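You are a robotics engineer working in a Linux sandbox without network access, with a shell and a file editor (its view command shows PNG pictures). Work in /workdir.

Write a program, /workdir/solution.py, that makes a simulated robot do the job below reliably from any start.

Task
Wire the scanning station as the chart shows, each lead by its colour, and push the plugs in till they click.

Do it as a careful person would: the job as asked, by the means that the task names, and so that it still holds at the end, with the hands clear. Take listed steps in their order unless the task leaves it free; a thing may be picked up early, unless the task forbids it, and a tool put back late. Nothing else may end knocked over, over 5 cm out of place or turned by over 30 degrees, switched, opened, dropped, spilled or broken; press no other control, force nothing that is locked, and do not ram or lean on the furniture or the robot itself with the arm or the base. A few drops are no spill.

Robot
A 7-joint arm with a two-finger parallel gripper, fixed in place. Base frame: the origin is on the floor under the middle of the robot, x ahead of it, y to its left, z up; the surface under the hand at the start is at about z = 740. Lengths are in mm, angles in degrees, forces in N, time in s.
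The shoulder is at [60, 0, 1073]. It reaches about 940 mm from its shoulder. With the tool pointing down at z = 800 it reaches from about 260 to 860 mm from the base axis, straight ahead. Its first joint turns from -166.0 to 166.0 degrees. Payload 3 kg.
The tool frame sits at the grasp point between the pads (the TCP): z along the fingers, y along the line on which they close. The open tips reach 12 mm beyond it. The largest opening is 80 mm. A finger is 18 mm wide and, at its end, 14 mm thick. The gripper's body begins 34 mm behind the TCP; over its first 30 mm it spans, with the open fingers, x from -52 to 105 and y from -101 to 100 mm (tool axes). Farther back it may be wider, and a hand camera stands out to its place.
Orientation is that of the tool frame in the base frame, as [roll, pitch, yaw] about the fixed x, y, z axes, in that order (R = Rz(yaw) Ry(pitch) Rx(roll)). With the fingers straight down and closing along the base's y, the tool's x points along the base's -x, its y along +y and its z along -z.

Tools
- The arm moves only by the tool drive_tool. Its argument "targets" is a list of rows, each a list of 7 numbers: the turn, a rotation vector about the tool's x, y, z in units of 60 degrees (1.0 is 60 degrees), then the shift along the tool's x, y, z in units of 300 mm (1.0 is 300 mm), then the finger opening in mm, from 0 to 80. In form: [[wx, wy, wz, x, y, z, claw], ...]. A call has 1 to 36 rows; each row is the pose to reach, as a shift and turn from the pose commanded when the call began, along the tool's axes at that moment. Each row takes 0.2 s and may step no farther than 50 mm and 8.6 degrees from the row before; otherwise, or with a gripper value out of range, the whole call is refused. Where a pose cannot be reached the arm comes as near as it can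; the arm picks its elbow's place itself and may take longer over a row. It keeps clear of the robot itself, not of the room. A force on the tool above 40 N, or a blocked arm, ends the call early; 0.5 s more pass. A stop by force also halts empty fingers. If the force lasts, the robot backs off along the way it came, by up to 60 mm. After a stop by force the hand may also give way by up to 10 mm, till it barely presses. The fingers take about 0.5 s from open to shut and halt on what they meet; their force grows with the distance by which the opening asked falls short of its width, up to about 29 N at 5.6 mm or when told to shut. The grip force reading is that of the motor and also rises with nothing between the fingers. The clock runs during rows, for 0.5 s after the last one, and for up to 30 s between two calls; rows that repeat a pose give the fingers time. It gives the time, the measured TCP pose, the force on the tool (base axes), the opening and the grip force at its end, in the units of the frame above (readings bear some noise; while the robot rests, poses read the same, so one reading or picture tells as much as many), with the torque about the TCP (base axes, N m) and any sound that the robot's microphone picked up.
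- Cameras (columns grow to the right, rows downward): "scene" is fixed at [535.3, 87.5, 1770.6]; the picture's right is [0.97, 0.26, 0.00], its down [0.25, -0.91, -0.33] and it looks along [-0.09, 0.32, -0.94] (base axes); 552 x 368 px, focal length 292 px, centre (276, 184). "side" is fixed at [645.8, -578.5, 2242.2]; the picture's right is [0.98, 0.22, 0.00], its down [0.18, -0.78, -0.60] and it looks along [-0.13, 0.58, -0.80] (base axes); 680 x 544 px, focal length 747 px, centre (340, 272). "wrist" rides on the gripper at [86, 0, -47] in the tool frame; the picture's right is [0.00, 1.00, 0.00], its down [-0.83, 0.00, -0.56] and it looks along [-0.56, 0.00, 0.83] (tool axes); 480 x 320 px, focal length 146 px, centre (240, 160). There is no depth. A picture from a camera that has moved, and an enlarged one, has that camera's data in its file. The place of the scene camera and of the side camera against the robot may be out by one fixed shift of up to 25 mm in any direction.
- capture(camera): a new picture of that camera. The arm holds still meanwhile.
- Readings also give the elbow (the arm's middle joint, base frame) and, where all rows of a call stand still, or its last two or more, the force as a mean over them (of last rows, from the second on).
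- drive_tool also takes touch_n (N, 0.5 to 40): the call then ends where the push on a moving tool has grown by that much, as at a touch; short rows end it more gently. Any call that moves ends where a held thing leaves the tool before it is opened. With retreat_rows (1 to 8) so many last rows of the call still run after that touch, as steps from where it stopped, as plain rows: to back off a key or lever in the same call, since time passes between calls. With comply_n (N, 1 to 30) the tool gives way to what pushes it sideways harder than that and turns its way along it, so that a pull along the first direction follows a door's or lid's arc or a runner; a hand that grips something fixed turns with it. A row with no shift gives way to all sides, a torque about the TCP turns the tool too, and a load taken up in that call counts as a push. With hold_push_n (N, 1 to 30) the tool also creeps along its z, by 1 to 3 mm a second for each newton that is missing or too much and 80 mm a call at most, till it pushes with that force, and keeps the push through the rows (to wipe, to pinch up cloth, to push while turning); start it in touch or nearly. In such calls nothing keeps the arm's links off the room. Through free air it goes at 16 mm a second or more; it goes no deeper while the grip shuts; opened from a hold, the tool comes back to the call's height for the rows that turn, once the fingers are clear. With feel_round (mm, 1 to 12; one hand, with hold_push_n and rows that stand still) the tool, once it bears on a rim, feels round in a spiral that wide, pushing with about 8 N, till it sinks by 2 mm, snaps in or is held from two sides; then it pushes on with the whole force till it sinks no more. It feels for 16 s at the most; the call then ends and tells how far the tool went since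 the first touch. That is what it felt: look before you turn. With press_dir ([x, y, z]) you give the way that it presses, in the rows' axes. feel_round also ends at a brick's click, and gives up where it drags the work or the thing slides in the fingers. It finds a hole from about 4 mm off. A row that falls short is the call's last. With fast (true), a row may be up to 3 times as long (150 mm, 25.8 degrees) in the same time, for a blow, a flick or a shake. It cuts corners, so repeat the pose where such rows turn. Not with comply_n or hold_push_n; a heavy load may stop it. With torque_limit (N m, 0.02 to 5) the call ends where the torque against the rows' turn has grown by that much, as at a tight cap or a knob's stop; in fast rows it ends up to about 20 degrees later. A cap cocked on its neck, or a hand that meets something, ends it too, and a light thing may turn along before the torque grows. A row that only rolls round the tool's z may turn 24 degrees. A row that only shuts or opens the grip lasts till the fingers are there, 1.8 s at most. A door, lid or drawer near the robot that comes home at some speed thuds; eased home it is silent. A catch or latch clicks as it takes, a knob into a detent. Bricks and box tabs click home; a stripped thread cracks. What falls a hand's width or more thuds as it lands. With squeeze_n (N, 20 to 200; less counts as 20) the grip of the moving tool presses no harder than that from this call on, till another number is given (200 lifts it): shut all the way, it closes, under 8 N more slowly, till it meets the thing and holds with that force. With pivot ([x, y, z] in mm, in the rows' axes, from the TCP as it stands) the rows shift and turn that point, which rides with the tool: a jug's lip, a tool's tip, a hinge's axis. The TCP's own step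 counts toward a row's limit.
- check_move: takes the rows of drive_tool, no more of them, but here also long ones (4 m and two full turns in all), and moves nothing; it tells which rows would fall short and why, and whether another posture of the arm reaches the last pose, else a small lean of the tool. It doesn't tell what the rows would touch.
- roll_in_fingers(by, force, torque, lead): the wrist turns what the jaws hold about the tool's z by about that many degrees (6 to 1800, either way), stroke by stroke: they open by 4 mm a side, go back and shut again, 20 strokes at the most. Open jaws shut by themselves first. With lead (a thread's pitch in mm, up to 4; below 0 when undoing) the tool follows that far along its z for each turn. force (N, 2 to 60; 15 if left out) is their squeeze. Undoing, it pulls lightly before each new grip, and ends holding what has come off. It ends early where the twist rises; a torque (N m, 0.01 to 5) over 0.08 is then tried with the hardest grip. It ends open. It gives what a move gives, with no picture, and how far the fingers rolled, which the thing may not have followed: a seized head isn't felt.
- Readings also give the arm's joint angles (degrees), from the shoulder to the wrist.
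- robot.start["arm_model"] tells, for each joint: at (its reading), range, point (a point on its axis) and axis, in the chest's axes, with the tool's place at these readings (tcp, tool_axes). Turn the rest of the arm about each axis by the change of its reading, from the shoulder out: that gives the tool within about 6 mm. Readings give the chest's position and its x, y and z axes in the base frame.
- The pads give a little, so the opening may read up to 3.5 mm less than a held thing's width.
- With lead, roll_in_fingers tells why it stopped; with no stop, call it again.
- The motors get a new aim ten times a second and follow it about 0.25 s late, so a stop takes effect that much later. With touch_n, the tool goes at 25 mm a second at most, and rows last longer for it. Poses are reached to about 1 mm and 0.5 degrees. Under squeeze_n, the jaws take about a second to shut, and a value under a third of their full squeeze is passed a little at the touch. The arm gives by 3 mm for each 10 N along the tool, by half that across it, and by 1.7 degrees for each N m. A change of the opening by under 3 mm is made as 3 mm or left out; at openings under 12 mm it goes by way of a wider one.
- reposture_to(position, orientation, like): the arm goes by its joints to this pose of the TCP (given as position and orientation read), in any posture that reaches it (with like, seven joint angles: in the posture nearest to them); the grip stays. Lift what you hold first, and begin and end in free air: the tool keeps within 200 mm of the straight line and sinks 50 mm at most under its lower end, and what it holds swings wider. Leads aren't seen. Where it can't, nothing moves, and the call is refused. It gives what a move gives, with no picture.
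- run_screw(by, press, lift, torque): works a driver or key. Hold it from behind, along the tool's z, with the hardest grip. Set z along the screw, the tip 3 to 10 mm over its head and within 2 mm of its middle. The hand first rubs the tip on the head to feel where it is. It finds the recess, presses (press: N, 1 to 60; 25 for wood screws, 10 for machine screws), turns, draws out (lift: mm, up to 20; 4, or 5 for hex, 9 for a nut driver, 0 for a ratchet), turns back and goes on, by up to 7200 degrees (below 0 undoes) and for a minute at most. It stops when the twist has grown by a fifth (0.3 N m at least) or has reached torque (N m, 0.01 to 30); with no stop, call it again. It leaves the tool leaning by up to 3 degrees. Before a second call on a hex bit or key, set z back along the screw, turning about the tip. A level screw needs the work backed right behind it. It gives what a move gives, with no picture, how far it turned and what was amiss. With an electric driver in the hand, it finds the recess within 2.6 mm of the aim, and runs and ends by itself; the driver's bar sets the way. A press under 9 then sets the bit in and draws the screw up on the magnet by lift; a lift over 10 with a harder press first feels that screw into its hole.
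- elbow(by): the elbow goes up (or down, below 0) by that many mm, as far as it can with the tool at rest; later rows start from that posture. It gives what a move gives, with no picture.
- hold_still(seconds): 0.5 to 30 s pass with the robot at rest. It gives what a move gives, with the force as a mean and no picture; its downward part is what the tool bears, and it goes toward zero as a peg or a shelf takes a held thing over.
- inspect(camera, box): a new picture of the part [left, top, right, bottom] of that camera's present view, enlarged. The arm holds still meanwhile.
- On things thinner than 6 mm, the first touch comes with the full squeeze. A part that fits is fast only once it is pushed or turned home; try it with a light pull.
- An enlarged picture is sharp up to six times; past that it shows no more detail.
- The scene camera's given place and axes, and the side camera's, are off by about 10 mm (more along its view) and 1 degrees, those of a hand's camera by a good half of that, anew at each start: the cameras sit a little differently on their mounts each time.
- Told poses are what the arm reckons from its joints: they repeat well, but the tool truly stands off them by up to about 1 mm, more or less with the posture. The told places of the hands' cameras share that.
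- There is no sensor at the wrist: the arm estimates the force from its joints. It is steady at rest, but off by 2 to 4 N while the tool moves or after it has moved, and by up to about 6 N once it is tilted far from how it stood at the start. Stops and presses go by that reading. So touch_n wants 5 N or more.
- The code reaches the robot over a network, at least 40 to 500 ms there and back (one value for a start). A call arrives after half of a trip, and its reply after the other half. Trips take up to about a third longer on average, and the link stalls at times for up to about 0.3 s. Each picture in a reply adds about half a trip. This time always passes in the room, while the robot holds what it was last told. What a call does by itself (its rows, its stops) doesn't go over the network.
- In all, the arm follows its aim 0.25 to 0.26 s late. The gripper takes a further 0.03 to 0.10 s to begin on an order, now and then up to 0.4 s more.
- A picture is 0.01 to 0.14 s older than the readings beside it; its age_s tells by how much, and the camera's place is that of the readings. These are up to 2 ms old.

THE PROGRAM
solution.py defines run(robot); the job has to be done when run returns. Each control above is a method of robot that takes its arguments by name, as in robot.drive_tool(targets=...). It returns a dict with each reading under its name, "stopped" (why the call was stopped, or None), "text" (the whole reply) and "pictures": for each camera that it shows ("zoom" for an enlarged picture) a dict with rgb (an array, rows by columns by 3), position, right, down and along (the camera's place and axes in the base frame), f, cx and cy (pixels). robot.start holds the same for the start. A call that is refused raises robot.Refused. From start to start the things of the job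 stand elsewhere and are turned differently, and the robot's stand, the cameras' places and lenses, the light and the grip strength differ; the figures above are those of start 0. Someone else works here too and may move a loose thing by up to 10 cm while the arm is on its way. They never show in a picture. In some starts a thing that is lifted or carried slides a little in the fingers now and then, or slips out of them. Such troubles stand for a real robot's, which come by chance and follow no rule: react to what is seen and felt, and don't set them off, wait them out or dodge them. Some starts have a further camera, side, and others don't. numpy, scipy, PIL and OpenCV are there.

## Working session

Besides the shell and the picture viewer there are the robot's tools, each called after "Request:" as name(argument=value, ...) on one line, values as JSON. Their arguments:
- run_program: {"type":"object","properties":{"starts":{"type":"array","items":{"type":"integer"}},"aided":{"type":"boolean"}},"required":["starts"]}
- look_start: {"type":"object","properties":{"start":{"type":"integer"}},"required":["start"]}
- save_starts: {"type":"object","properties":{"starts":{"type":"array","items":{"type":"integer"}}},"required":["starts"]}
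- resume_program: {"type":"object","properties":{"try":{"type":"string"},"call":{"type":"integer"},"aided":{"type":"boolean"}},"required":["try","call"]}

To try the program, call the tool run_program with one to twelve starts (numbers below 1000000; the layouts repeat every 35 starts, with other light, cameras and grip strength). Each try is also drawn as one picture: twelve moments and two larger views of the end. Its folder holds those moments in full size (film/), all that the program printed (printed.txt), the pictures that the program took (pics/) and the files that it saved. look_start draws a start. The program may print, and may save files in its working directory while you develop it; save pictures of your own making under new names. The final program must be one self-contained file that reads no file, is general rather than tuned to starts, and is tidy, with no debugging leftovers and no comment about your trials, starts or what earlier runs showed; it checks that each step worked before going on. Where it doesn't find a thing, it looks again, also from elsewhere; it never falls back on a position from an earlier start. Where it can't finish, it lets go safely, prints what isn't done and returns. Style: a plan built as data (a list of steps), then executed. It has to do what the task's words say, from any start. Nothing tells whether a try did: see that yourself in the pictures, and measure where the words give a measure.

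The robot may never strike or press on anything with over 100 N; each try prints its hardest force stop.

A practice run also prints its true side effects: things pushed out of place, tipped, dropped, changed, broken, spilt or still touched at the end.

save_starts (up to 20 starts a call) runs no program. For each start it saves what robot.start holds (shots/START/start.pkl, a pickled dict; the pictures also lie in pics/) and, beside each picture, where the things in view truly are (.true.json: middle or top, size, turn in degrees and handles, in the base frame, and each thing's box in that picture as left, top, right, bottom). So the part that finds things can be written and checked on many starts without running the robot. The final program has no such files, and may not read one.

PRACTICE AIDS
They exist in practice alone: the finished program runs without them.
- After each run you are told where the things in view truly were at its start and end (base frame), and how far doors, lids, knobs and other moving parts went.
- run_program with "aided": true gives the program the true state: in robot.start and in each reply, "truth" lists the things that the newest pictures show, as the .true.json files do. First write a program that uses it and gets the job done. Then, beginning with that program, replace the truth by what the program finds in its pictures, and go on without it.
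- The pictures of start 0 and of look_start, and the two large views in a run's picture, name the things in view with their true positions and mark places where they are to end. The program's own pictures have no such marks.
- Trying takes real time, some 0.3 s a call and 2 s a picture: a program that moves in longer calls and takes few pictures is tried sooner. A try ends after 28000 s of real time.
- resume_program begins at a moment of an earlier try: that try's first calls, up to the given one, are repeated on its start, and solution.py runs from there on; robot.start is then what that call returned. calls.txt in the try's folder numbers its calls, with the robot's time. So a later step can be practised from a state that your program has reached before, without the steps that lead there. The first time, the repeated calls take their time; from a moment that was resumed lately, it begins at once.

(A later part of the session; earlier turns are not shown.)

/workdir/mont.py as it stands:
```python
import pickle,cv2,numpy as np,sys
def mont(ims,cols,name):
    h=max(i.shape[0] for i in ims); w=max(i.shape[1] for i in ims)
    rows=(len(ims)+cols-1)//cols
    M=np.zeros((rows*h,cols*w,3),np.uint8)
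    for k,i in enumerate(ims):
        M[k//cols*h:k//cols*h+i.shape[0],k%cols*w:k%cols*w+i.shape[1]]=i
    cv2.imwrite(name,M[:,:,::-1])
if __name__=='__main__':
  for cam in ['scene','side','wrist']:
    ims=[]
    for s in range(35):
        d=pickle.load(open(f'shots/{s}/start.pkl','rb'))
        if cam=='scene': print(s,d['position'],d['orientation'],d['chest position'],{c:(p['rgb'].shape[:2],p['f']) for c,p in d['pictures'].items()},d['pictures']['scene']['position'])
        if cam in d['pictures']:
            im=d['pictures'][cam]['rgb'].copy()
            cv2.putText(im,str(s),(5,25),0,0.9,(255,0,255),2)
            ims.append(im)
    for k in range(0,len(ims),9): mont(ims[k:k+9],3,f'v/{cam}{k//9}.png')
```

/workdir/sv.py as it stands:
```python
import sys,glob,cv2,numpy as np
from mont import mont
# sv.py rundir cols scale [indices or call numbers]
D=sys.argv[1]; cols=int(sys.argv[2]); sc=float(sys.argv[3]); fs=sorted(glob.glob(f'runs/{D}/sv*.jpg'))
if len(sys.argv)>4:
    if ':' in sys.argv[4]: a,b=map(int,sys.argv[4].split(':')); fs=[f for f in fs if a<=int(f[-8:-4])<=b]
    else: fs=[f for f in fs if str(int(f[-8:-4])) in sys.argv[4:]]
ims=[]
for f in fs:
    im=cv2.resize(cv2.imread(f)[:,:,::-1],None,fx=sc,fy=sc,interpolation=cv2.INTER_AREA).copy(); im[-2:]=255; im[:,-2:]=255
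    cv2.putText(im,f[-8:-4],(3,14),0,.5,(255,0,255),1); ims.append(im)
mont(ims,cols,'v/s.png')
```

Request:
run_program(starts=[175,181,186,188,189,191,193,198,202,206,209,199], aided=true)

```text
start 175: the program ran to its end; ended at 1104 s after 600 calls; force stops 0; side effects: none; picture: runs/034_start175/film.png
truly, at the start (base frame, mm): red lead middle [152.0, 448.0, 743.0]; red plug middle [224.0, 546.0, 746.0], turned -54.0 degrees; red plug middle [266.0, 488.0, 746.0], turned -54.0 degrees; black lead middle [602.0, 50.0, 743.0]; black plug middle [623.0, 169.0, 746.0], turned -28.0 degrees; black plug middle [687.0, 135.0, 746.0], turned -28.0 degrees; green lead middle [275.0, 380.0, 743.0]; green plug middle [331.0, 488.0, 746.0], turned -44.0 degrees; green plug middle [382.0, 438.0, 746.0], turned -45.0 degrees; yellow lead middle [399.0, 257.0, 743.0]; yellow plug middle [448.0, 370.0, 747.0], turned -41.0 degrees; yellow plug middle [503.0, 323.0, 747.0], turned -41.0 degrees; blue lead middle [41.0, 538.0, 742.0]; blue plug middle [131.0, 621.0, 747.0], turned -65.0 degrees; blue plug middle [162.0, 556.0, 747.0], turned -65.0 degrees
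truly, at the end (base frame, mm): red lead middle [231.0, 542.0, 759.0]; red plug middle [275.0, 657.0, 782.0], turned -45.0 degrees; red plug middle [337.0, 594.0, 782.0], turned -45.0 degrees; black lead middle [315.0, 457.0, 761.0]; black plug middle [375.0, 556.0, 782.0], turned -45.0 degrees; black plug middle [428.0, 503.0, 783.0], turned -45.0 degrees; green lead middle [274.0, 516.0, 762.0]; green plug middle [229.0, 702.0, 782.0], turned -45.0 degrees; green plug middle [465.0, 466.0, 782.0], turned -45.0 degrees; yellow lead middle [532.0, 253.0, 757.0]; yellow plug middle [503.0, 431.0, 783.0], turned -45.0 degrees; yellow plug middle [706.0, 228.0, 782.0], turned -45.0 degrees; blue lead middle [507.0, 266.0, 760.0]; blue plug middle [540.0, 394.0, 782.0], turned -45.0 degrees; blue plug middle [619.0, 315.0, 782.0], turned -45.0 degrees
Trying again: the hand had no room to take the blue plug.
All ten plugs are home.

start 181: the program ran to its end; ended at 1101 s after 627 calls; force stops 0; side effects: none; picture: runs/034_start181/film.png
truly, at the start (base frame, mm): red lead middle [316.0, 467.0, 743.0]; red plug middle [316.0, 588.0, 746.0], turned -17.0 degrees; red plug middle [384.0, 566.0, 746.0], turned -17.0 degrees; black lead middle [614.0, 122.0, 744.0]; black plug middle [710.0, 197.0, 747.0], turned -69.0 degrees; black plug middle [734.0, 128.0, 746.0], turned -70.0 degrees; green lead middle [428.0, 372.0, 743.0]; green plug middle [494.0, 474.0, 746.0], turned -50.0 degrees; green plug middle [540.0, 419.0, 746.0], turned -50.0 degrees; yellow lead middle [650.0, 202.0, 743.0]; yellow plug middle [672.0, 322.0, 747.0], turned -26.0 degrees; yellow plug middle [737.0, 290.0, 747.0], turned -26.0 degrees; blue lead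 middle [183.0, 676.0, 743.0]; blue plug middle [279.0, 751.0, 747.0], turned -69.0 degrees; blue plug middle [304.0, 684.0, 747.0], turned -69.0 degrees
truly, at the end (base frame, mm): red lead middle [332.0, 581.0, 759.0]; red plug middle [381.0, 692.0, 782.0], turned -45.0 degrees; red plug middle [443.0, 630.0, 782.0], turned -45.0 degrees; black lead middle [422.0, 492.0, 761.0]; black plug middle [481.0, 592.0, 782.0], turned -45.0 degrees; black plug middle [534.0, 538.0, 783.0], turned -45.0 degrees; green lead middle [380.0, 551.0, 762.0]; green plug middle [335.0, 738.0, 782.0], turned -44.0 degrees; green plug middle [571.0, 502.0, 782.0], turned -46.0 degrees; yellow lead middle [641.0, 285.0, 756.0]; yellow plug middle [609.0, 466.0, 782.0], turned -45.0 degrees; yellow plug middle [812.0, 264.0, 782.0], turned -46.0 degrees; blue lead middle [613.0, 302.0, 759.0]; blue plug middle [646.0, 430.0, 782.0], turned -45.0 degrees; blue plug middle [725.0, 350.0, 782.0], turned -45.0 degrees
Trying again: the hand had no room to take the blue plug.
Trying again: the hand had no room to take the blue plug.
All ten plugs are home.

start 186: the program ran to its end; ended at 1148 s after 667 calls; force stops 0; side effects: none; picture: runs/034_start186/film.png
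truly, at the start (base frame, mm): red lead middle [134.0, 549.0, 743.0]; red plug middle [244.0, 599.0, 746.0], turned -83.0 degrees; red plug middle [253.0, 527.0, 746.0], turned -83.0 degrees; black lead middle [573.0, 96.0, 743.0]; black plug middle [624.0, 206.0, 746.0], turned -42.0 degrees; black plug middle [677.0, 157.0, 746.0], turned -42.0 degrees; green lead middle [322.0, 379.0, 743.0]; green plug middle [386.0, 475.0, 746.0], turned -40.0 degrees; green plug middle [441.0, 429.0, 746.0], turned -40.0 degrees; yellow lead middle [422.0, 192.0, 743.0]; yellow plug middle [403.0, 314.0, 747.0], turned -8.0 degrees; yellow plug middle [475.0, 304.0, 747.0], turned -8.0 degrees; blue lead middle [26.0, 656.0, 743.0]; blue plug middle [117.0, 737.0, 747.0], turned -66.0 degrees; blue plug middle [147.0, 671.0, 747.0], turned -66.0 degrees
truly, at the end (base frame, mm): red lead middle [194.0, 579.0, 759.0]; red plug middle [240.0, 692.0, 782.0], turned -45.0 degrees; red plug middle [301.0, 629.0, 782.0], turned -45.0 degrees; black lead middle [281.0, 490.0, 761.0]; black plug middle [340.0, 591.0, 781.0], turned -45.0 degrees; black plug middle [393.0, 539.0, 783.0], turned -45.0 degrees; green lead middle [236.0, 552.0, 763.0]; green plug middle [194.0, 738.0, 782.0], turned -44.0 degrees; green plug middle [430.0, 502.0, 782.0], turned -45.0 degrees; yellow lead middle [496.0, 290.0, 756.0]; yellow plug middle [468.0, 466.0, 782.0], turned -45.0 degrees; yellow plug middle [671.0, 263.0, 782.0], turned -45.0 degrees; blue lead middle [471.0, 302.0, 760.0]; blue plug middle [504.0, 430.0, 782.0], turned -45.0 degrees; blue plug middle [584.0, 350.0, 782.0], turned -45.0 degrees
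Trying again: the fingers did not close on the yellow plug alone.
Trying again: the fingers did not close on the yellow plug alone.
Trying again: the hand had no room to take the yellow plug.
Trying again: the hand had no room to take the yellow plug.
All ten plugs are home.

start 188: the program ran to its end; ended at 1114 s after 612 calls; force stops 0; side effects: none; picture: runs/034_start188/film.png
truly, at the start (base frame, mm): red lead middle [261.0, 472.0, 743.0]; red plug middle [329.0, 573.0, 746.0], turned -51.0 degrees; red plug middle [372.0, 515.0, 746.0], turned -53.0 degrees; black lead middle [658.0, 92.0, 743.0]; black plug middle [724.0, 193.0, 746.0], turned -50.0 degrees; black plug middle [770.0, 138.0, 746.0], turned -50.0 degrees; green lead middle [398.0, 310.0, 743.0]; green plug middle [430.0, 427.0, 746.0], turned -33.0 degrees; green plug middle [490.0, 389.0, 746.0], turned -33.0 degrees; yellow lead middle [591.0, 200.0, 743.0]; yellow plug middle [636.0, 315.0, 747.0], turned -38.0 degrees; yellow plug middle [693.0, 271.0, 747.0], turned -39.0 degrees; blue lead middle [163.0, 543.0, 743.0]; blue plug middle [218.0, 649.0, 747.0], turned -42.0 degrees; blue plug middle [272.0, 602.0, 747.0], turned -47.0 degrees
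truly, at the end (base frame, mm): red lead middle [333.0, 511.0, 759.0]; red plug middle [381.0, 621.0, 782.0], turned -45.0 degrees; red plug middle [443.0, 559.0, 782.0], turned -45.0 degrees; black lead middle [439.0, 420.0, 761.0]; black plug middle [534.0, 468.0, 780.0], turned -45.0 degrees; black plug middle [481.0, 521.0, 782.0], turned -45.0 degrees; green lead middle [379.0, 481.0, 761.0]; green plug middle [335.0, 667.0, 781.0], turned -43.0 degrees; green plug middle [570.0, 431.0, 782.0], turned -47.0 degrees; yellow lead middle [637.0, 219.0, 757.0]; yellow plug middle [609.0, 395.0, 783.0], turned -44.0 degrees; yellow plug middle [812.0, 193.0, 782.0], turned -46.0 degrees; blue lead middle [612.0, 231.0, 760.0]; blue plug middle [646.0, 359.0, 782.0], turned -45.0 degrees; blue plug middle [725.0, 280.0, 782.0], turned -45.0 degrees
Trying again: the black plug is not where it was seen.
All ten plugs are home.

start 189: the program ran to its end; ended at 1453 s after 791 calls; force stops 0; side effects: none; picture: runs/034_start189/film.png
truly, at the start (base frame, mm): red lead middle [405.0, 378.0, 743.0]; red plug middle [386.0, 498.0, 746.0], turned -9.0 degrees; red plug middle [458.0, 487.0, 746.0], turned -9.0 degrees; black lead middle [749.0, 34.0, 743.0]; black plug middle [724.0, 152.0, 746.0], turned -6.0 degrees; black plug middle [796.0, 145.0, 746.0], turned -6.0 degrees; green lead middle [542.0, 320.0, 743.0]; green plug middle [589.0, 432.0, 746.0], turned -40.0 degrees; green plug middle [644.0, 385.0, 746.0], turned -40.0 degrees; yellow lead middle [652.0, 156.0, 743.0]; yellow plug middle [660.0, 292.0, 747.0], turned -18.0 degrees; yellow plug middle [729.0, 269.0, 747.0], turned -18.0 degrees; blue lead middle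 [188.0, 624.0, 743.0]; blue plug middle [270.0, 715.0, 747.0], turned -59.0 degrees; blue plug middle [307.0, 654.0, 747.0], turned -59.0 degrees
truly, at the end (base frame, mm): red lead middle [375.0, 540.0, 759.0]; red plug middle [416.0, 657.0, 782.0], turned -45.0 degrees; red plug middle [479.0, 594.0, 782.0], turned -45.0 degrees; black lead middle [462.0, 450.0, 762.0]; black plug middle [516.0, 556.0, 783.0], turned -45.0 degrees; black plug middle [570.0, 503.0, 783.0], turned -45.0 degrees; green lead middle [413.0, 516.0, 763.0]; green plug middle [370.0, 702.0, 782.0], turned -45.0 degrees; green plug middle [606.0, 466.0, 782.0], turned -46.0 degrees; yellow lead middle [661.0, 250.0, 759.0]; yellow plug middle [645.0, 431.0, 782.0], turned -45.0 degrees; yellow plug middle [847.0, 228.0, 782.0], turned -45.0 degrees; blue lead middle [647.0, 267.0, 761.0]; blue plug middle [681.0, 394.0, 782.0], turned -45.0 degrees; blue plug middle [761.0, 315.0, 782.0], turned -45.0 degrees
Trying again: the hand had no room to take the yellow plug.
Trying again: the hand had no room to take the yellow plug.
Trying again: the hand had no room to take the yellow plug.
Trying again: something kept the fingers from the black plug.
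Trying again: something kept the fingers from the black cord.
Trying again: something kept the fingers from the black cord.
Trying again: something kept the fingers from the black cord.
Trying again: something kept the fingers from the black cord.
Trying again: the hand had no room to take the black plug.
Trying again: the hand had no room to take the green plug.
Trying again: the green plug sits badly in the fingers.
All ten plugs are home.

start 191: the program ran to its end; ended at 1143 s after 576 calls; force stops 0; side effects: none; picture: runs/034_start191/film.png
truly, at the start (base frame, mm): red lead middle [290.0, 473.0, 743.0]; red plug middle [336.0, 585.0, 746.0], turned -40.0 degrees; red plug middle [391.0, 539.0, 746.0], turned -40.0 degrees; black lead middle [649.0, 102.0, 743.0]; black plug middle [721.0, 198.0, 746.0], turned -54.0 degrees; black plug middle [763.0, 140.0, 746.0], turned -54.0 degrees; green lead middle [448.0, 398.0, 743.0]; green plug middle [558.0, 450.0, 746.0], turned -82.0 degrees; green plug middle [568.0, 379.0, 746.0], turned -82.0 degrees; yellow lead middle [526.0, 216.0, 743.0]; yellow plug middle [586.0, 324.0, 747.0], turned -46.0 degrees; yellow plug middle [636.0, 272.0, 747.0], turned -46.0 degrees; blue lead middle [201.0, 548.0, 743.0]; blue plug middle [233.0, 666.0, 747.0], turned -32.0 degrees; blue plug middle [294.0, 628.0, 747.0], turned -32.0 degrees
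truly, at the end (base frame, mm): red lead middle [333.0, 581.0, 760.0]; red plug middle [381.0, 692.0, 782.0], turned -45.0 degrees; red plug middle [443.0, 630.0, 782.0], turned -45.0 degrees; black lead middle [421.0, 493.0, 761.0]; black plug middle [481.0, 592.0, 782.0], turned -45.0 degrees; black plug middle [534.0, 539.0, 783.0], turned -46.0 degrees; green lead middle [379.0, 552.0, 763.0]; green plug middle [335.0, 738.0, 782.0], turned -44.0 degrees; green plug middle [571.0, 502.0, 782.0], turned -45.0 degrees; yellow lead middle [638.0, 289.0, 756.0]; yellow plug middle [609.0, 466.0, 782.0], turned -45.0 degrees; yellow plug middle [812.0, 263.0, 782.0], turned -45.0 degrees; blue lead middle [613.0, 302.0, 760.0]; blue plug middle [646.0, 429.0, 782.0], turned -45.0 degrees; blue plug middle [725.0, 350.0, 782.0], turned -45.0 degrees
All ten plugs are home.

start 193: the program ran to its end; ended at 2986 s after 1774 calls; force stops 0; side effects: none; picture: runs/034_start193/film.png
truly, at the start (base frame, mm): red lead middle [209.0, 490.0, 743.0]; red plug middle [286.0, 583.0, 746.0], turned -57.0 degrees; red plug middle [325.0, 522.0, 746.0], turned -57.0 degrees; black lead middle [622.0, 168.0, 744.0]; black plug middle [692.0, 266.0, 746.0], turned -49.0 degrees; black plug middle [729.0, 218.0, 746.0], turned -50.0 degrees; green lead middle [362.0, 385.0, 743.0]; green plug middle [430.0, 485.0, 746.0], turned -51.0 degrees; green plug middle [475.0, 429.0, 746.0], turned -51.0 degrees; yellow lead middle [523.0, 213.0, 743.0]; yellow plug middle [541.0, 335.0, 747.0], turned -25.0 degrees; yellow plug middle [606.0, 304.0, 747.0], turned -25.0 degrees; blue lead middle [79.0, 709.0, 743.0]; blue plug middle [186.0, 768.0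, 747.0], turned -78.0 degrees; blue plug middle [201.0, 698.0, 747.0], turned -78.0 degrees
truly, at the end (base frame, mm): red lead middle [338.0, 588.0, 765.0]; red plug middle [372.0, 629.0, 781.0], turned -44.0 degrees; red plug middle [310.0, 692.0, 782.0], turned -44.0 degrees; black lead middle [304.0, 440.0, 749.0]; black plug middle [411.0, 591.0, 782.0], turned -44.0 degrees; black plug middle [320.0, 249.0, 726.0], turned 177.0 degrees; green lead middle [238.0, 631.0, 759.0]; green plug middle [370.0, 530.0, 754.0], turned -141.0 degrees; green plug middle [264.0, 737.0, 782.0], turned -43.0 degrees; yellow lead middle [573.0, 280.0, 755.0]; yellow plug middle [538.0, 466.0, 782.0], turned -45.0 degrees; yellow plug middle [741.0, 263.0, 782.0], turned -45.0 degrees; blue lead middle [531.0, 310.0, 761.0]; blue plug middle [575.0, 430.0, 782.0], turned -45.0 degrees; blue plug middle [654.0, 350.0, 782.0], turned -45.0 degrees
in: no loose black plug is in sight.
Trying again: no loose black plug is in sight.
Trying again: no loose black plug is in sight.
Trying again: no loose black plug is in sight.
Trying again: no loose black plug is in sight.
The plug in printer DATA has come loose.
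The plug in computer PRINT has come loose.
Trying again: the green plug is not where it was seen.
Trying again: something kept the fingers from the green cord.
Trying again: the green plug is not where it was seen.
Trying again: the green plug is not where it was seen.
Trying again: no loose green plug is in sight.
Trying again: no loose green plug is in sight.
Trying again: the green plug is not where it was seen.
Trying again: the green plug is not where it was seen.
Trying again: no loose green plug is in sight.
Trying again: the fingers did not close on the blue plug alone.
Trying again: the fingers did not close on the blue plug alone.
Trying again: the hand had no room to take the blue plug.
Trying again: the fingers did not close on the blue plug alone.
Trying again: something kept the fingers from the blue cord.
Trying again: something kept the fingers from the blue cord.
Trying again: the hand had no room to take the blue plug.
Trying again: no loose black plug is in sight.
Trying again: no loose black plug is in sight.
Trying again: no loose black plug is in sight.
Trying again: no loose black plug is in sight.
Trying again: no loose black plug is in sight.
Trying again: no loose black plug is in sight.
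Trying again: no loose black plug is in sight.
Trying again: no loose black plug is in sight.
Trying again: the hand had no room to take the green plug.
Trying again: the hand had no room to take the green plug.
Trying again: the hand had no room to take the green plug.
Trying again: the hand had no room to take the green plug.
Trying again: the hand had no room to take the green plug.
Trying again: the hand had no room to take the green plug.
Trying again: the hand had no room to take the green plug.
Trying again: the hand had no room to take the green plug.
Trying again: no loose black plug is in sight.
Trying again: no loose black plug is in sight.
Trying again: no loose black plug is in sight.
Trying again: no loose black plug is in sight.
Trying again: no loose black plug is in sight.
Trying again: no loose black plug is in sight.
Trying again: no loose black plug is in sight.
Trying again: no loose black plug is in sight.
Not done: green to computer PRINT, black to computer POWER

start 198: the program ran to its end; ended at 1208 s after 679 calls; force stops 1, the hardest at 40 N; side effects: none; picture: runs/034_start198/film.png
truly, at the start (base frame, mm): red lead middle [311.0, 505.0, 743.0]; red plug middle [344.0, 621.0, 746.0], turned -33.0 degrees; red plug middle [404.0, 582.0, 746.0], turned -33.0 degrees; black lead middle [618.0, 76.0, 742.0]; black plug middle [649.0, 196.0, 747.0], turned -31.0 degrees; black plug middle [710.0, 152.0, 746.0], turned -32.0 degrees; green lead middle [481.0, 391.0, 743.0]; green plug middle [540.0, 497.0, 746.0], turned -46.0 degrees; green plug middle [590.0, 445.0, 746.0], turned -46.0 degrees; yellow lead middle [615.0, 201.0, 743.0]; yellow plug middle [626.0, 323.0, 747.0], turned -22.0 degrees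; yellow plug middle [693.0, 296.0, 747.0], turned -22.0 degrees; blue lead middle [186.0, 669.0, 743.0]; blue plug middle [251.0, 772.0, 747.0], turned -49.0 degrees; blue plug middle [298.0, 718.0, 747.0], turned -49.0 degrees
truly, at the end (base frame, mm): red lead middle [334.0, 580.0, 760.0]; red plug middle [381.0, 692.0, 782.0], turned -45.0 degrees; red plug middle [443.0, 630.0, 782.0], turned -45.0 degrees; black lead middle [423.0, 490.0, 761.0]; black plug middle [481.0, 592.0, 783.0], turned -45.0 degrees; black plug middle [534.0, 539.0, 782.0], turned -45.0 degrees; green lead middle [379.0, 551.0, 763.0]; green plug middle [335.0, 738.0, 782.0], turned -45.0 degrees; green plug middle [571.0, 502.0, 782.0], turned -46.0 degrees; yellow lead middle [638.0, 289.0, 756.0]; yellow plug middle [609.0, 466.0, 782.0], turned -45.0 degrees; yellow plug middle [812.0, 263.0, 782.0], turned -45.0 degrees; blue lead middle [613.0, 302.0, 760.0]; blue plug middle [646.0, 429.0, 782.0], turned -45.0 degrees; blue plug middle [725.0, 350.0, 782.0], turned -45.0 degrees
Trying again: the hand had no room to take the green plug.
Trying again: the hand had no room to take the black plug.
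Trying again: the hand had no room to take the black plug.
Trying again: the black lead may still be in the way.
Trying again: the hand had no room to take the green plug.
All ten plugs are home.

start 202: the program ran to its end; ended at 1258 s after 643 calls; force stops 0; side effects: none; picture: runs/034_start202/film.png
truly, at the start (base frame, mm): red lead middle [346.0, 365.0, 743.0]; red plug middle [427.0, 454.0, 746.0], turned -60.0 degrees; red plug middle [463.0, 392.0, 746.0], turned -60.0 degrees; black lead middle [668.0, 3.0, 743.0]; black plug middle [719.0, 112.0, 746.0], turned -42.0 degrees; black plug middle [772.0, 64.0, 746.0], turned -42.0 degrees; green lead middle [442.0, 256.0, 743.0]; green plug middle [548.0, 316.0, 746.0], turned -78.0 degrees; green plug middle [563.0, 246.0, 746.0], turned -78.0 degrees; yellow lead middle [511.0, 94.0, 743.0]; yellow plug middle [585.0, 193.0, 747.0], turned -54.0 degrees; yellow plug middle [628.0, 135.0, 747.0], turned -54.0 degrees; blue lead middle [216.0, 429.0, 743.0]; blue plug middle [253.0, 545.0, 747.0], turned -35.0 degrees; blue plug middle [312.0, 504.0, 747.0], turned -35.0 degrees
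truly, at the end (base frame, mm): red lead middle [337.0, 436.0, 759.0]; red plug middle [381.0, 551.0, 782.0], turned -45.0 degrees; red plug middle [443.0, 488.0, 782.0], turned -45.0 degrees; black lead middle [421.0, 351.0, 761.0]; black plug middle [481.0, 450.0, 782.0], turned -45.0 degrees; black plug middle [534.0, 397.0, 782.0], turned -45.0 degrees; green lead middle [380.0, 408.0, 762.0]; green plug middle [335.0, 596.0, 782.0], turned -43.0 degrees; green plug middle [571.0, 360.0, 782.0], turned -45.0 degrees; yellow lead middle [638.0, 147.0, 756.0]; yellow plug middle [609.0, 325.0, 782.0], turned -45.0 degrees; yellow plug middle [812.0, 122.0, 782.0], turned -45.0 degrees; blue lead middle [615.0, 158.0, 760.0]; blue plug middle [646.0, 288.0, 782.0], turned -45.0 degrees; blue plug middle [725.0, 209.0, 782.0], turned -45.0 degrees
Trying again: the hand had no room to take the yellow plug.
Trying again: the hand had no room to take the yellow plug.
Trying again: the fingers did not close on the red plug alone.
All ten plugs are home.

start 206: the program ran to its end; ended at 1307 s after 793 calls; force stops 1, the hardest at 40 N; side effects: none; picture: runs/034_start206/film.png
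truly, at the start (base frame, mm): red lead middle [300.0, 463.0, 744.0]; red plug middle [352.0, 579.0, 746.0], turned -36.0 degrees; red plug middle [393.0, 526.0, 746.0], turned -36.0 degrees; black lead middle [630.0, 132.0, 743.0]; black plug middle [724.0, 207.0, 746.0], turned -68.0 degrees; black plug middle [750.0, 140.0, 746.0], turned -68.0 degrees; green lead middle [429.0, 390.0, 743.0]; green plug middle [490.0, 495.0, 746.0], turned -47.0 degrees; green plug middle [539.0, 442.0, 746.0], turned -47.0 degrees; yellow lead middle [591.0, 262.0, 743.0]; yellow plug middle [595.0, 385.0, 747.0], turned -19.0 degrees; yellow plug middle [663.0, 362.0, 747.0], turned -19.0 degrees; blue lead middle [230.0, 520.0, 743.0]; blue plug middle [229.0, 644.0, 747.0], turned -15.0 degrees; blue plug middle [297.0, 620.0, 747.0], turned -14.0 degrees
truly, at the end (base frame, mm): red lead middle [328.0, 584.0, 760.0]; red plug middle [381.0, 692.0, 782.0], turned -45.0 degrees; red plug middle [443.0, 630.0, 783.0], turned -45.0 degrees; black lead middle [422.0, 492.0, 761.0]; black plug middle [481.0, 592.0, 782.0], turned -45.0 degrees; black plug middle [534.0, 538.0, 783.0], turned -45.0 degrees; green lead middle [379.0, 551.0, 763.0]; green plug middle [335.0, 738.0, 782.0], turned -44.0 degrees; green plug middle [570.0, 502.0, 782.0], turned -47.0 degrees; yellow lead middle [639.0, 287.0, 756.0]; yellow plug middle [609.0, 466.0, 782.0], turned -45.0 degrees; yellow plug middle [812.0, 263.0, 782.0], turned -45.0 degrees; blue lead middle [613.0, 302.0, 760.0]; blue plug middle [646.0, 429.0, 782.0], turned -45.0 degrees; blue plug middle [725.0, 350.0, 782.0], turned -45.0 degrees
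Trying again: the hand had no room to take the red plug.
Trying again: the hand had no room to take the red plug.
Trying again: the fingers did not close on the red cord alone.
Trying again: the fingers did not close on the red cord alone.
Trying again: the fingers did not close on the red cord alone.
Trying again: the fingers did not close on the red cord alone.
Trying again: the fingers did not close on the red cord alone.
Trying again: the fingers did not close on the red cord alone.
Trying again: the green plug slipped out of the fingers.
All ten plugs are home.

start 209: the program ran to its end; ended at 2658 s after 1432 calls; force stops 0; side effects: none; picture: runs/034_start209/film.png
truly, at the start (base frame, mm): red lead middle [333.0, 447.0, 743.0]; red plug middle [414.0, 536.0, 746.0], turned -59.0 degrees; red plug middle [450.0, 474.0, 746.0], turned -59.0 degrees; black lead middle [689.0, 94.0, 743.0]; black plug middle [779.0, 174.0, 746.0], turned -66.0 degrees; black plug middle [809.0, 109.0, 746.0], turned -66.0 degrees; green lead middle [419.0, 297.0, 744.0]; green plug middle [457.0, 413.0, 746.0], turned -34.0 degrees; green plug middle [516.0, 372.0, 746.0], turned -38.0 degrees; yellow lead middle [519.0, 226.0, 743.0]; yellow plug middle [623.0, 293.0, 747.0], turned -74.0 degrees; yellow plug middle [642.0, 223.0, 747.0], turned -75.0 degrees; blue lead middle [165.0, 477.0, 742.0]; blue plug middle [234.0, 577.0, 747.0], turned -52.0 degrees; blue plug middle [279.0, 521.0, 747.0], turned -52.0 degrees
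truly, at the end (base frame, mm): red lead middle [381.0, 495.0, 773.0]; red plug middle [381.0, 621.0, 783.0], turned 135.0 degrees; red plug middle [443.0, 559.0, 782.0], turned -43.0 degrees; black lead middle [421.0, 422.0, 757.0]; black plug middle [481.0, 521.0, 782.0], turned -45.0 degrees; black plug middle [533.0, 467.0, 781.0], turned -46.0 degrees; green lead middle [372.0, 485.0, 756.0]; green plug middle [571.0, 431.0, 782.0], turned 134.0 degrees; green plug middle [335.0, 667.0, 782.0], turned 135.0 degrees; yellow lead middle [633.0, 223.0, 755.0]; yellow plug middle [609.0, 396.0, 782.0], turned -45.0 degrees; yellow plug middle [812.0, 193.0, 782.0], turned -46.0 degrees; blue lead middle [611.0, 233.0, 759.0]; blue plug middle [646.0, 359.0, 783.0], turned -45.0 degrees; blue plug middle [725.0, 280.0, 782.0], turned -45.0 degrees
Trying again: the hand had no room to take the red plug.
Trying again: the hand had no room to take the red plug.
Trying again: the green lead caught on something.
Trying again: the yellow lead caught on something.
Trying again: the yellow lead caught on something.
Trying again: the hand had no room to take the yellow plug.
Trying again: something kept the fingers from the green plug.
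Trying again: no loose green plug is in sight.
Trying again: no loose green plug is in sight.
Trying again: the hand had no room to take the yellow plug.
Trying again: something kept the fingers from the yellow plug.
The plug in printer POWER has come loose.
The plug in supply ONE has come loose.
The plug in computer PRINT has come loose.
Trying again: the hand had no room to take the red plug.
Trying again: the hand had no room to take the red plug.
Trying again: the hand had no room to take the red plug.
Trying again: the hand had no room to take the red plug.
Trying again: the red lead caught on something.
Trying again: the fingers did not close on the red plug alone.
Trying again: the fingers did not close on the red plug alone.
Trying again: the hand had no room to take the red plug.
Trying again: the hand had no room to take the green plug.
Trying again: something kept the fingers from the green plug.
The plug in computer WEIGH has come loose.
All ten plugs are home.

start 199: the program ran to its end; ended at 1204 s after 658 calls; force stops 0; side effects: none; picture: runs/034_start199/film.png
truly, at the start (base frame, mm): red lead middle [307.0, 496.0, 743.0]; red plug middle [384.0, 589.0, 746.0], turned -57.0 degrees; red plug middle [423.0, 529.0, 746.0], turned -57.0 degrees; black lead middle [733.0, 88.0, 743.0]; black plug middle [765.0, 205.0, 746.0], turned -33.0 degrees; black plug middle [826.0, 165.0, 746.0], turned -33.0 degrees; green lead middle [430.0, 363.0, 743.0]; green plug middle [472.0, 478.0, 746.0], turned -36.0 degrees; green plug middle [529.0, 433.0, 746.0], turned -36.0 degrees; yellow lead middle [549.0, 282.0, 744.0]; yellow plug middle [647.0, 356.0, 747.0], turned -68.0 degrees; yellow plug middle [673.0, 290.0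, 747.0], turned -69.0 degrees; blue lead middle [228.0, 615.0, 743.0]; blue plug middle [276.0, 727.0, 747.0], turned -40.0 degrees; blue plug middle [331.0, 681.0, 747.0], turned -40.0 degrees
truly, at the end (base frame, mm): red lead middle [333.0, 581.0, 759.0]; red plug middle [381.0, 692.0, 782.0], turned -45.0 degrees; red plug middle [443.0, 630.0, 782.0], turned -45.0 degrees; black lead middle [420.0, 494.0, 761.0]; black plug middle [481.0, 591.0, 782.0], turned -45.0 degrees; black plug middle [534.0, 539.0, 782.0], turned -45.0 degrees; green lead middle [380.0, 551.0, 762.0]; green plug middle [335.0, 738.0, 782.0], turned -44.0 degrees; green plug middle [571.0, 502.0, 782.0], turned -45.0 degrees; yellow lead middle [637.0, 290.0, 756.0]; yellow plug middle [609.0, 466.0, 782.0], turned -45.0 degrees; yellow plug middle [812.0, 263.0, 782.0], turned -46.0 degrees; blue lead middle [613.0, 302.0, 759.0]; blue plug middle [646.0, 429.0, 782.0], turned -45.0 degrees; blue plug middle [725.0, 350.0, 781.0], turned -45.0 degrees
All ten plugs are home.
```

```bash
cd /workdir; ./lg.sh 034_start193 | grep -v "grip None" | cut -c1-150 | head -50; python sv.py 034_start193 3 0.45 20:560
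```

```text
#### 034_start193
   [25|35] SHUFFLE blue on red [-113.0, 201.0, 0.0] 19
   [38|59] move blue -> [-101.0, 167.0]
   [63|106] move blue -> [-125.0, 235.0]
   [66|115]   stop: stopped in row 2: the force on the tool changed by as much as was asked; the commanded pos [-0.8, -1.6, 3.5] 15.5 [-124.9, 235.5, 
   [75|127] SHUFFLE yellow on green [-152.0, -69.0, 0.0] 28
   [88|148] move yellow -> [-169.0, -37.0]
   [113|192] move yellow -> [-136.0, -101.0]
   [118|204] SHUFFLED
[118|204] == blue 1 395
   [127|218] pair blue red [[(105, 1), (131, 1), (146, 1)], [(330, 1)], [(316, 0), (335, 0)], [(119, 0), (145, 0), (160, 0)]]
   [133|227] TUG blue [-188.0, 237.0, 13.0] -10 -> [-236.0, 215.0]
   [143|246] SETBACK the hand had no room to take the blue plug gap 16.8
   [157|268] TUG blue [-247.0, 223.0, 13.0] -5 -> [-236.0, 325.0]
   [163|285] SETBACK the fingers did not close on the blue cord alone gap 23.8
   [177|305] TUG blue [-244.0, 227.0, 13.0] -4 -> [-236.0, 325.0]
   [183|320] SETBACK the fingers did not close on the blue cord alone gap 23.8
   [197|341] TUG blue [-243.0, 230.0, 13.0] -3 -> [-236.0, 330.0]
   [203|357] SETBACK the fingers did not close on the blue cord alone gap 23.8
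   [217|377] TUG blue [-246.0, 234.0, 13.0] -1 -> [-236.0, 335.0]
   [223|393] SETBACK the fingers did not close on the blue cord alone gap 23.4
   [237|414] TUG blue [-243.0, 235.0, 13.0] 0 -> [-236.0, 340.0]
   [243|429] SETBACK the fingers did not close on the blue cord alone gap 23.8
   [257|451] TUG blue [-239.0, 238.0, 13.0] 0 -> [-236.0, 335.0]
   [263|467] SETBACK the fingers did not close on the blue cord alone gap 23.4
   [277|489] TUG blue [-242.0, 241.0, 13.0] 2 -> [-236.0, 345.0]
   [283|504] SETBACK the fingers did not close on the blue cord alone gap 23.8
[341|604] == red printer POWER 1 None
   [347|616] TUG red [-238.0, 238.0, 13.0] 1 -> [-236.0, 335.0]
   [353|631] SETBACK the fingers did not close on the red cord alone gap 23.8
   [367|653] TUG red [-238.0, 235.0, 13.0] 1 -> [-236.0, 335.0]
   [373|668] SETBACK the fingers did not close on the red cord alone gap 23.4
   [387|690] TUG red [-238.0, 233.0, 13.0] 1 -> [-236.0, 335.0]
   [393|706] SETBACK the fingers did not close on the red cord alone gap 24.4
   [407|729] TUG red [-238.0, 232.0, 13.0] 1 -> [-236.0, 335.0]
   [413|744] SETBACK the fingers did not close on the red cord alone gap 23.4
[441|796] == red supply ONE 1 None
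   [454|814] TUG red [-183.0, 250.0, 13.0] -11 -> [-231.0, 280.0]
   [464|832] SETBACK the hand had no room to take the red plug gap 16.8
   [478|854] TUG red [-217.0, 282.0, 13.0] 14 -> [-236.0, 370.0]
   [488|872] SETBACK the hand had no room to take the red plug gap 16.8
   [502|892] TUG red [-227.0, 364.0, 13.0] 31 -> [-221.0, 305.0]
   [512|910] SETBACK the hand had no room to take the red plug gap 16.8
   [526|929] TUG red [-220.0, 305.0, 13.0] 24 -> [-211.0, 240.0]
   [536|947] SETBACK the hand had no room to take the red plug gap 16.8
   [550|966] TUG red [-207.0, 243.0, 13.0] 13 -> [-236.0, 310.0]
   [560|985] SETBACK the hand had no room to take the red plug gap 16.8
   [574|1008] TUG red [-231.0, 304.0, 13.0] 25 -> [-211.0, 235.0]
   [584|1026] SETBACK the hand had no room to take the red plug gap 16.8
   [598|1046] TUG red [-212.0, 237.0, 13.0] 18 -> [-236.0, 175.0]
```

View /workdir/v/s.png

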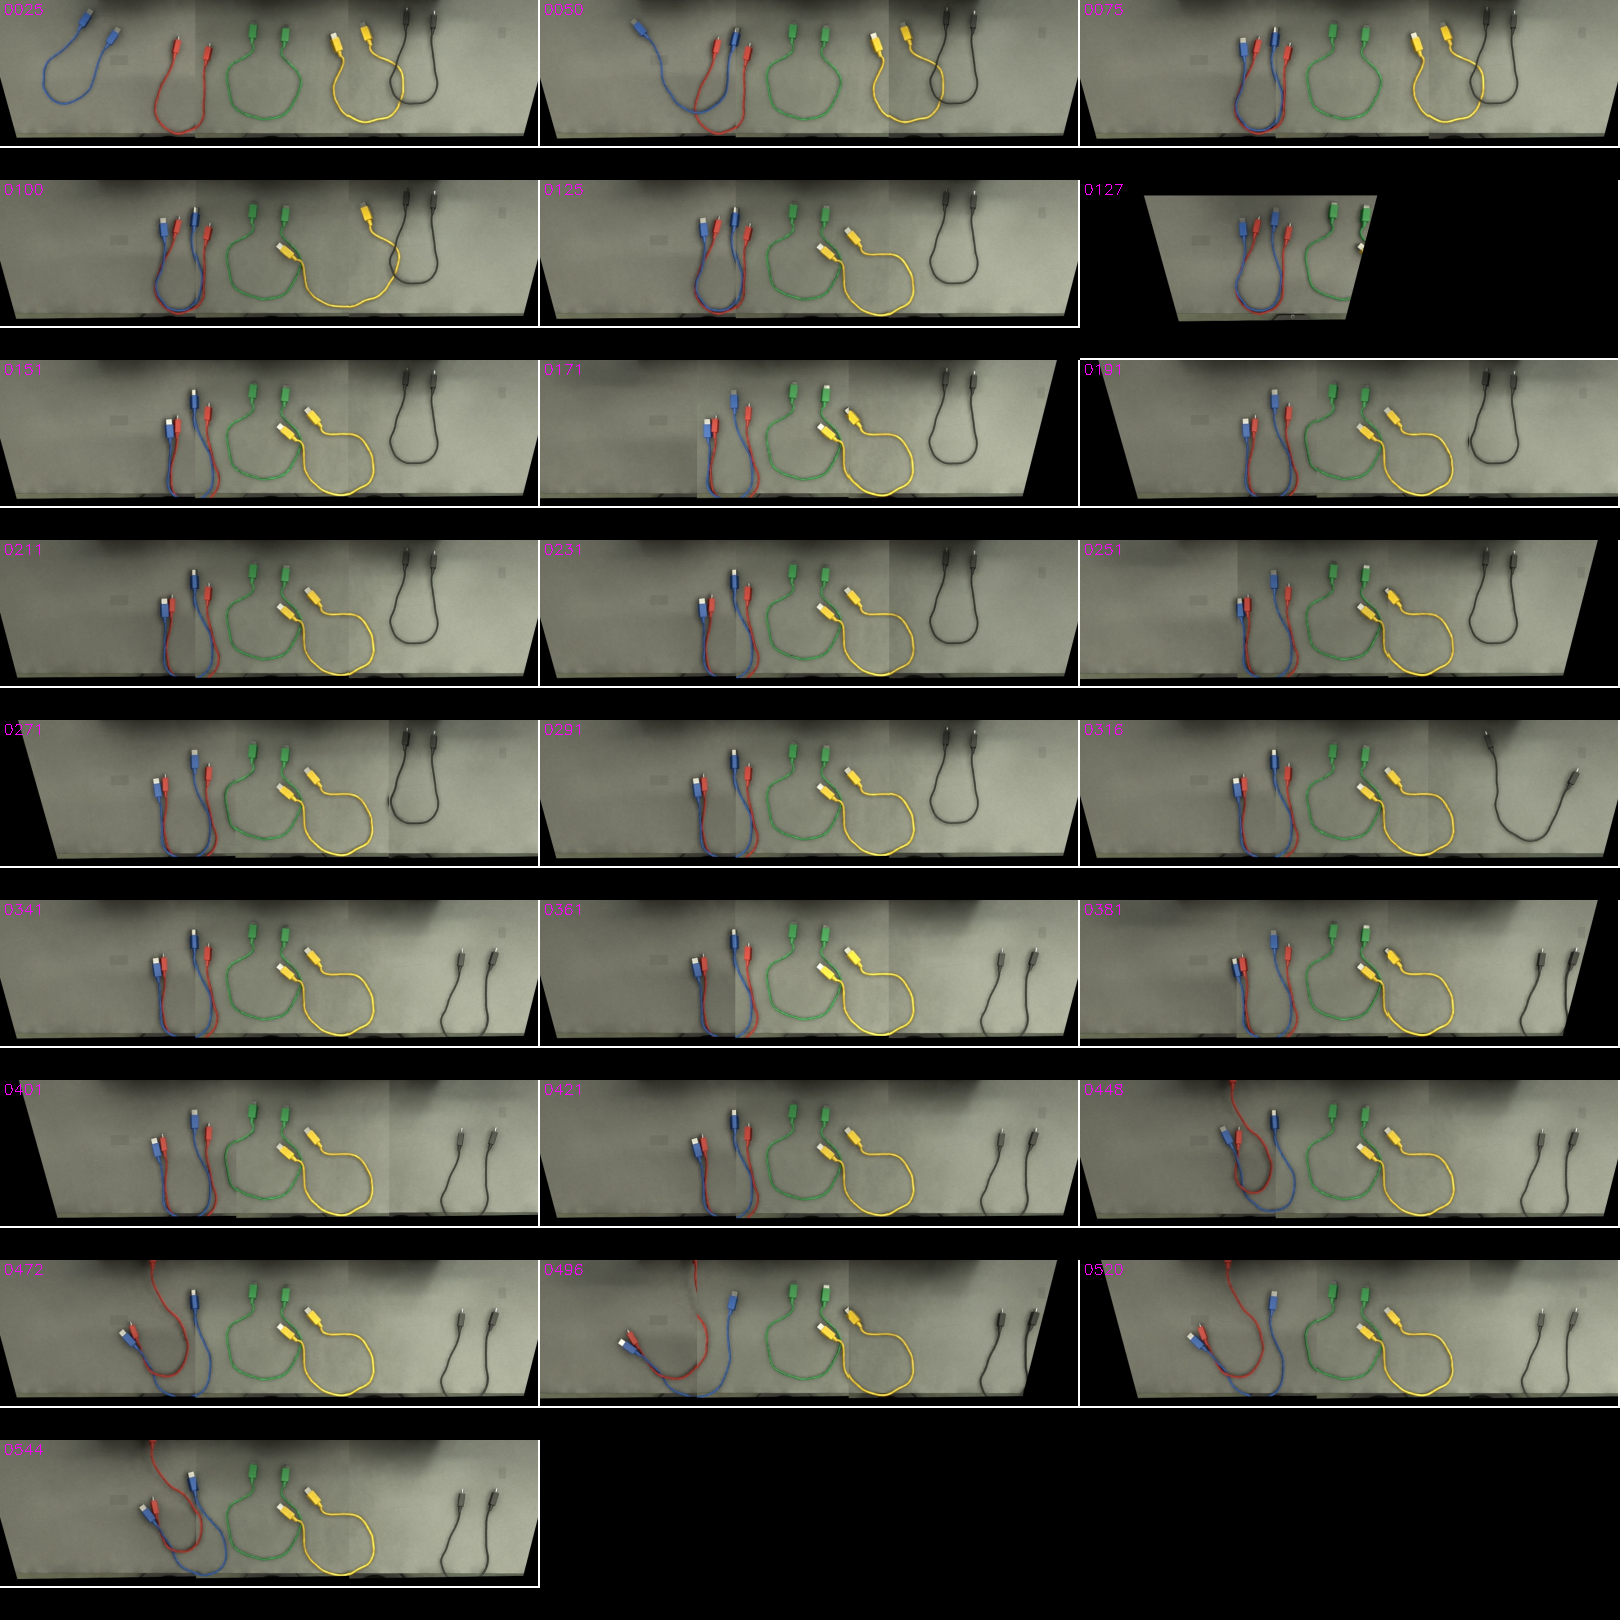

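```bash
cd /workdir; ./lg.sh 034_start209 | grep -v "grip None" | cut -c1-135 | head -48; python sv.py 034_start209 3 0.45 120:700
```

```text
#### 034_start209
   [0|0] row 0.72 [576.0, 451.0, 0.0] 47.09072305281684
   [25|35] SHUFFLE green on red [-119.0, 151.0, 0.0] -5
   [38|58] move green -> [-117.0, 187.0]
   [63|102] move green -> [-122.0, 115.0]
   [75|124] SHUFFLE yellow on green [-70.0, 98.0, 0.0] -28
   [88|145] move yellow -> [-53.0, 130.0]
   [91|158]   stop: stopped in row 3: the force on the tool changed by as much as was asked; the commanded pos [-1.8, -0.1, 4.1] 15.2 [
   [113|197] move yellow -> [-87.0, 67.0]
   [118|214] SHUFFLED
[225|414] == red printer POWER 1 None
   [227|421] pair red green [[(282, 1)], [(196, 1)], [], [(146, 0)]]
[227|421] == red 1 230.7718672554602
   [258|474] TUG red [-177.0, 138.0, 13.0] -4 -> [-226.0, 245.0]
   [268|495] SETBACK the hand had no room to take the red plug gap 16.1
   [282|517] TUG red [-204.0, 227.0, 13.0] -11 -> [-226.0, 325.0]
   [292|538] SETBACK the hand had no room to take the red plug gap 16.1
   [302|556] pair red green [[(159, 1)], [(316, 1)], [], [(134, 0)]]
[302|556] == red 1 389.96083769318057
   [318|585]   stop: stopped in row 5: the force on the tool changed by as much as was asked; the commanded pos [0.7, -1.7, 2.3] 12.1 [
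   [354|655] pair red yellow [[(169, 1), (197, 1), (211, 1), (236, 1), (288, 0)], [(189, 0), (232, 1), (245, 1), (263, 1), (285, 1), (3
   [354|655] UNHOOK red yellow
   [381|715] pair red yellow [[(169, 1), (196, 0)], [(113, 1), (285, 0), (311, 1)], [(296, 1)], [(151, 1), (188, 1)]]
   [381|715] UNHOOK red yellow
   [408|765] pair red yellow [[(132, 1), (264, 0), (278, 1), (304, 1)], [(171, 1), (197, 1), (211, 0)], [(294, 1)], [(138, 0), (187, 0)
   [408|765] UNHOOK red yellow
   [452|846]   feel:  None [3.2, 0.1, 0.3]
[456|871] == red supply ONE 1 None
   [469|890] seen q=0.95 red [-98.7, 205.3, 10.8] hd=-69 pitch=-10.0 roll=11.2 side=0  TRUE [-97.9, 204.8, 11.2] hd=-71 tilt=78
[484|923] == green printer DATA 1 None
   [493|939] pair green yellow [[(135, 0)], [(12, 1), (29, 1), (55, 0)], [(155, 1)], [(81, 0), (99, 0), (124, 1)]]
   [493|939] UNHOOK green yellow
   [507|959]   stop: stopped in row 5: the force on the tool changed by as much as was asked; the commanded pos [5.5, 1.8, -0.3] 16.1 [
   [508|968] SETBACK the green lead caught on something gap 16.1
   [510|969]   stop: stopped in row 6: the force on the tool changed by as much as was asked; the commanded pos [3.9, -0.5, 1.9] 16.1 [
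   [511|975] SETBACK the green lead caught on something gap 16.1
   [524|999] pair green yellow [[(7, 1), (91, 0)], [(115, 0)], [(138, 1), (335, 1)], [(126, 0), (209, 1)]]
   [524|999] UNHOOK green yellow
   [530|1008] seen q=0.92 green [-139.6, 300.1, 10.9] hd=7 pitch=-3.7 roll=-8.6 side=0  TRUE [-137.7, 299.3, 11.2] hd=8 tilt=85
   [551|1049] pair green yellow [[(50, 0), (87, 0), (117, 0), (132, 0)], [(110, 0)], [(132, 1), (323, 1), (338, 1)], [(138, 1), (175, 1
[551|1049] == yellow -1 -74.02255455911558
   [589|1110]   stop: stopped in row 2: the force on the tool changed by as much as was asked; the commanded pos [0.8, -0.1, -4.9] 15.2
   [590|1114] SETBACK the yellow lead caught on something gap 15.2
   [597|1127]   heard pop
   [598|1128]   heard thud, thud
   [642|1204]   stop: stopped in row 8: the force on the tool changed by as much as was asked; the commanded pos [-0.6, 2.5, 0.8] 15.2 
   [643|1215] SETBACK the yellow lead caught on something gap 15.2
   [647|1222]   stop: stopped in row 5: the force on the tool changed by as much as was asked; the commanded pos [0.1, -0.7, 2.3] 15.2 
```

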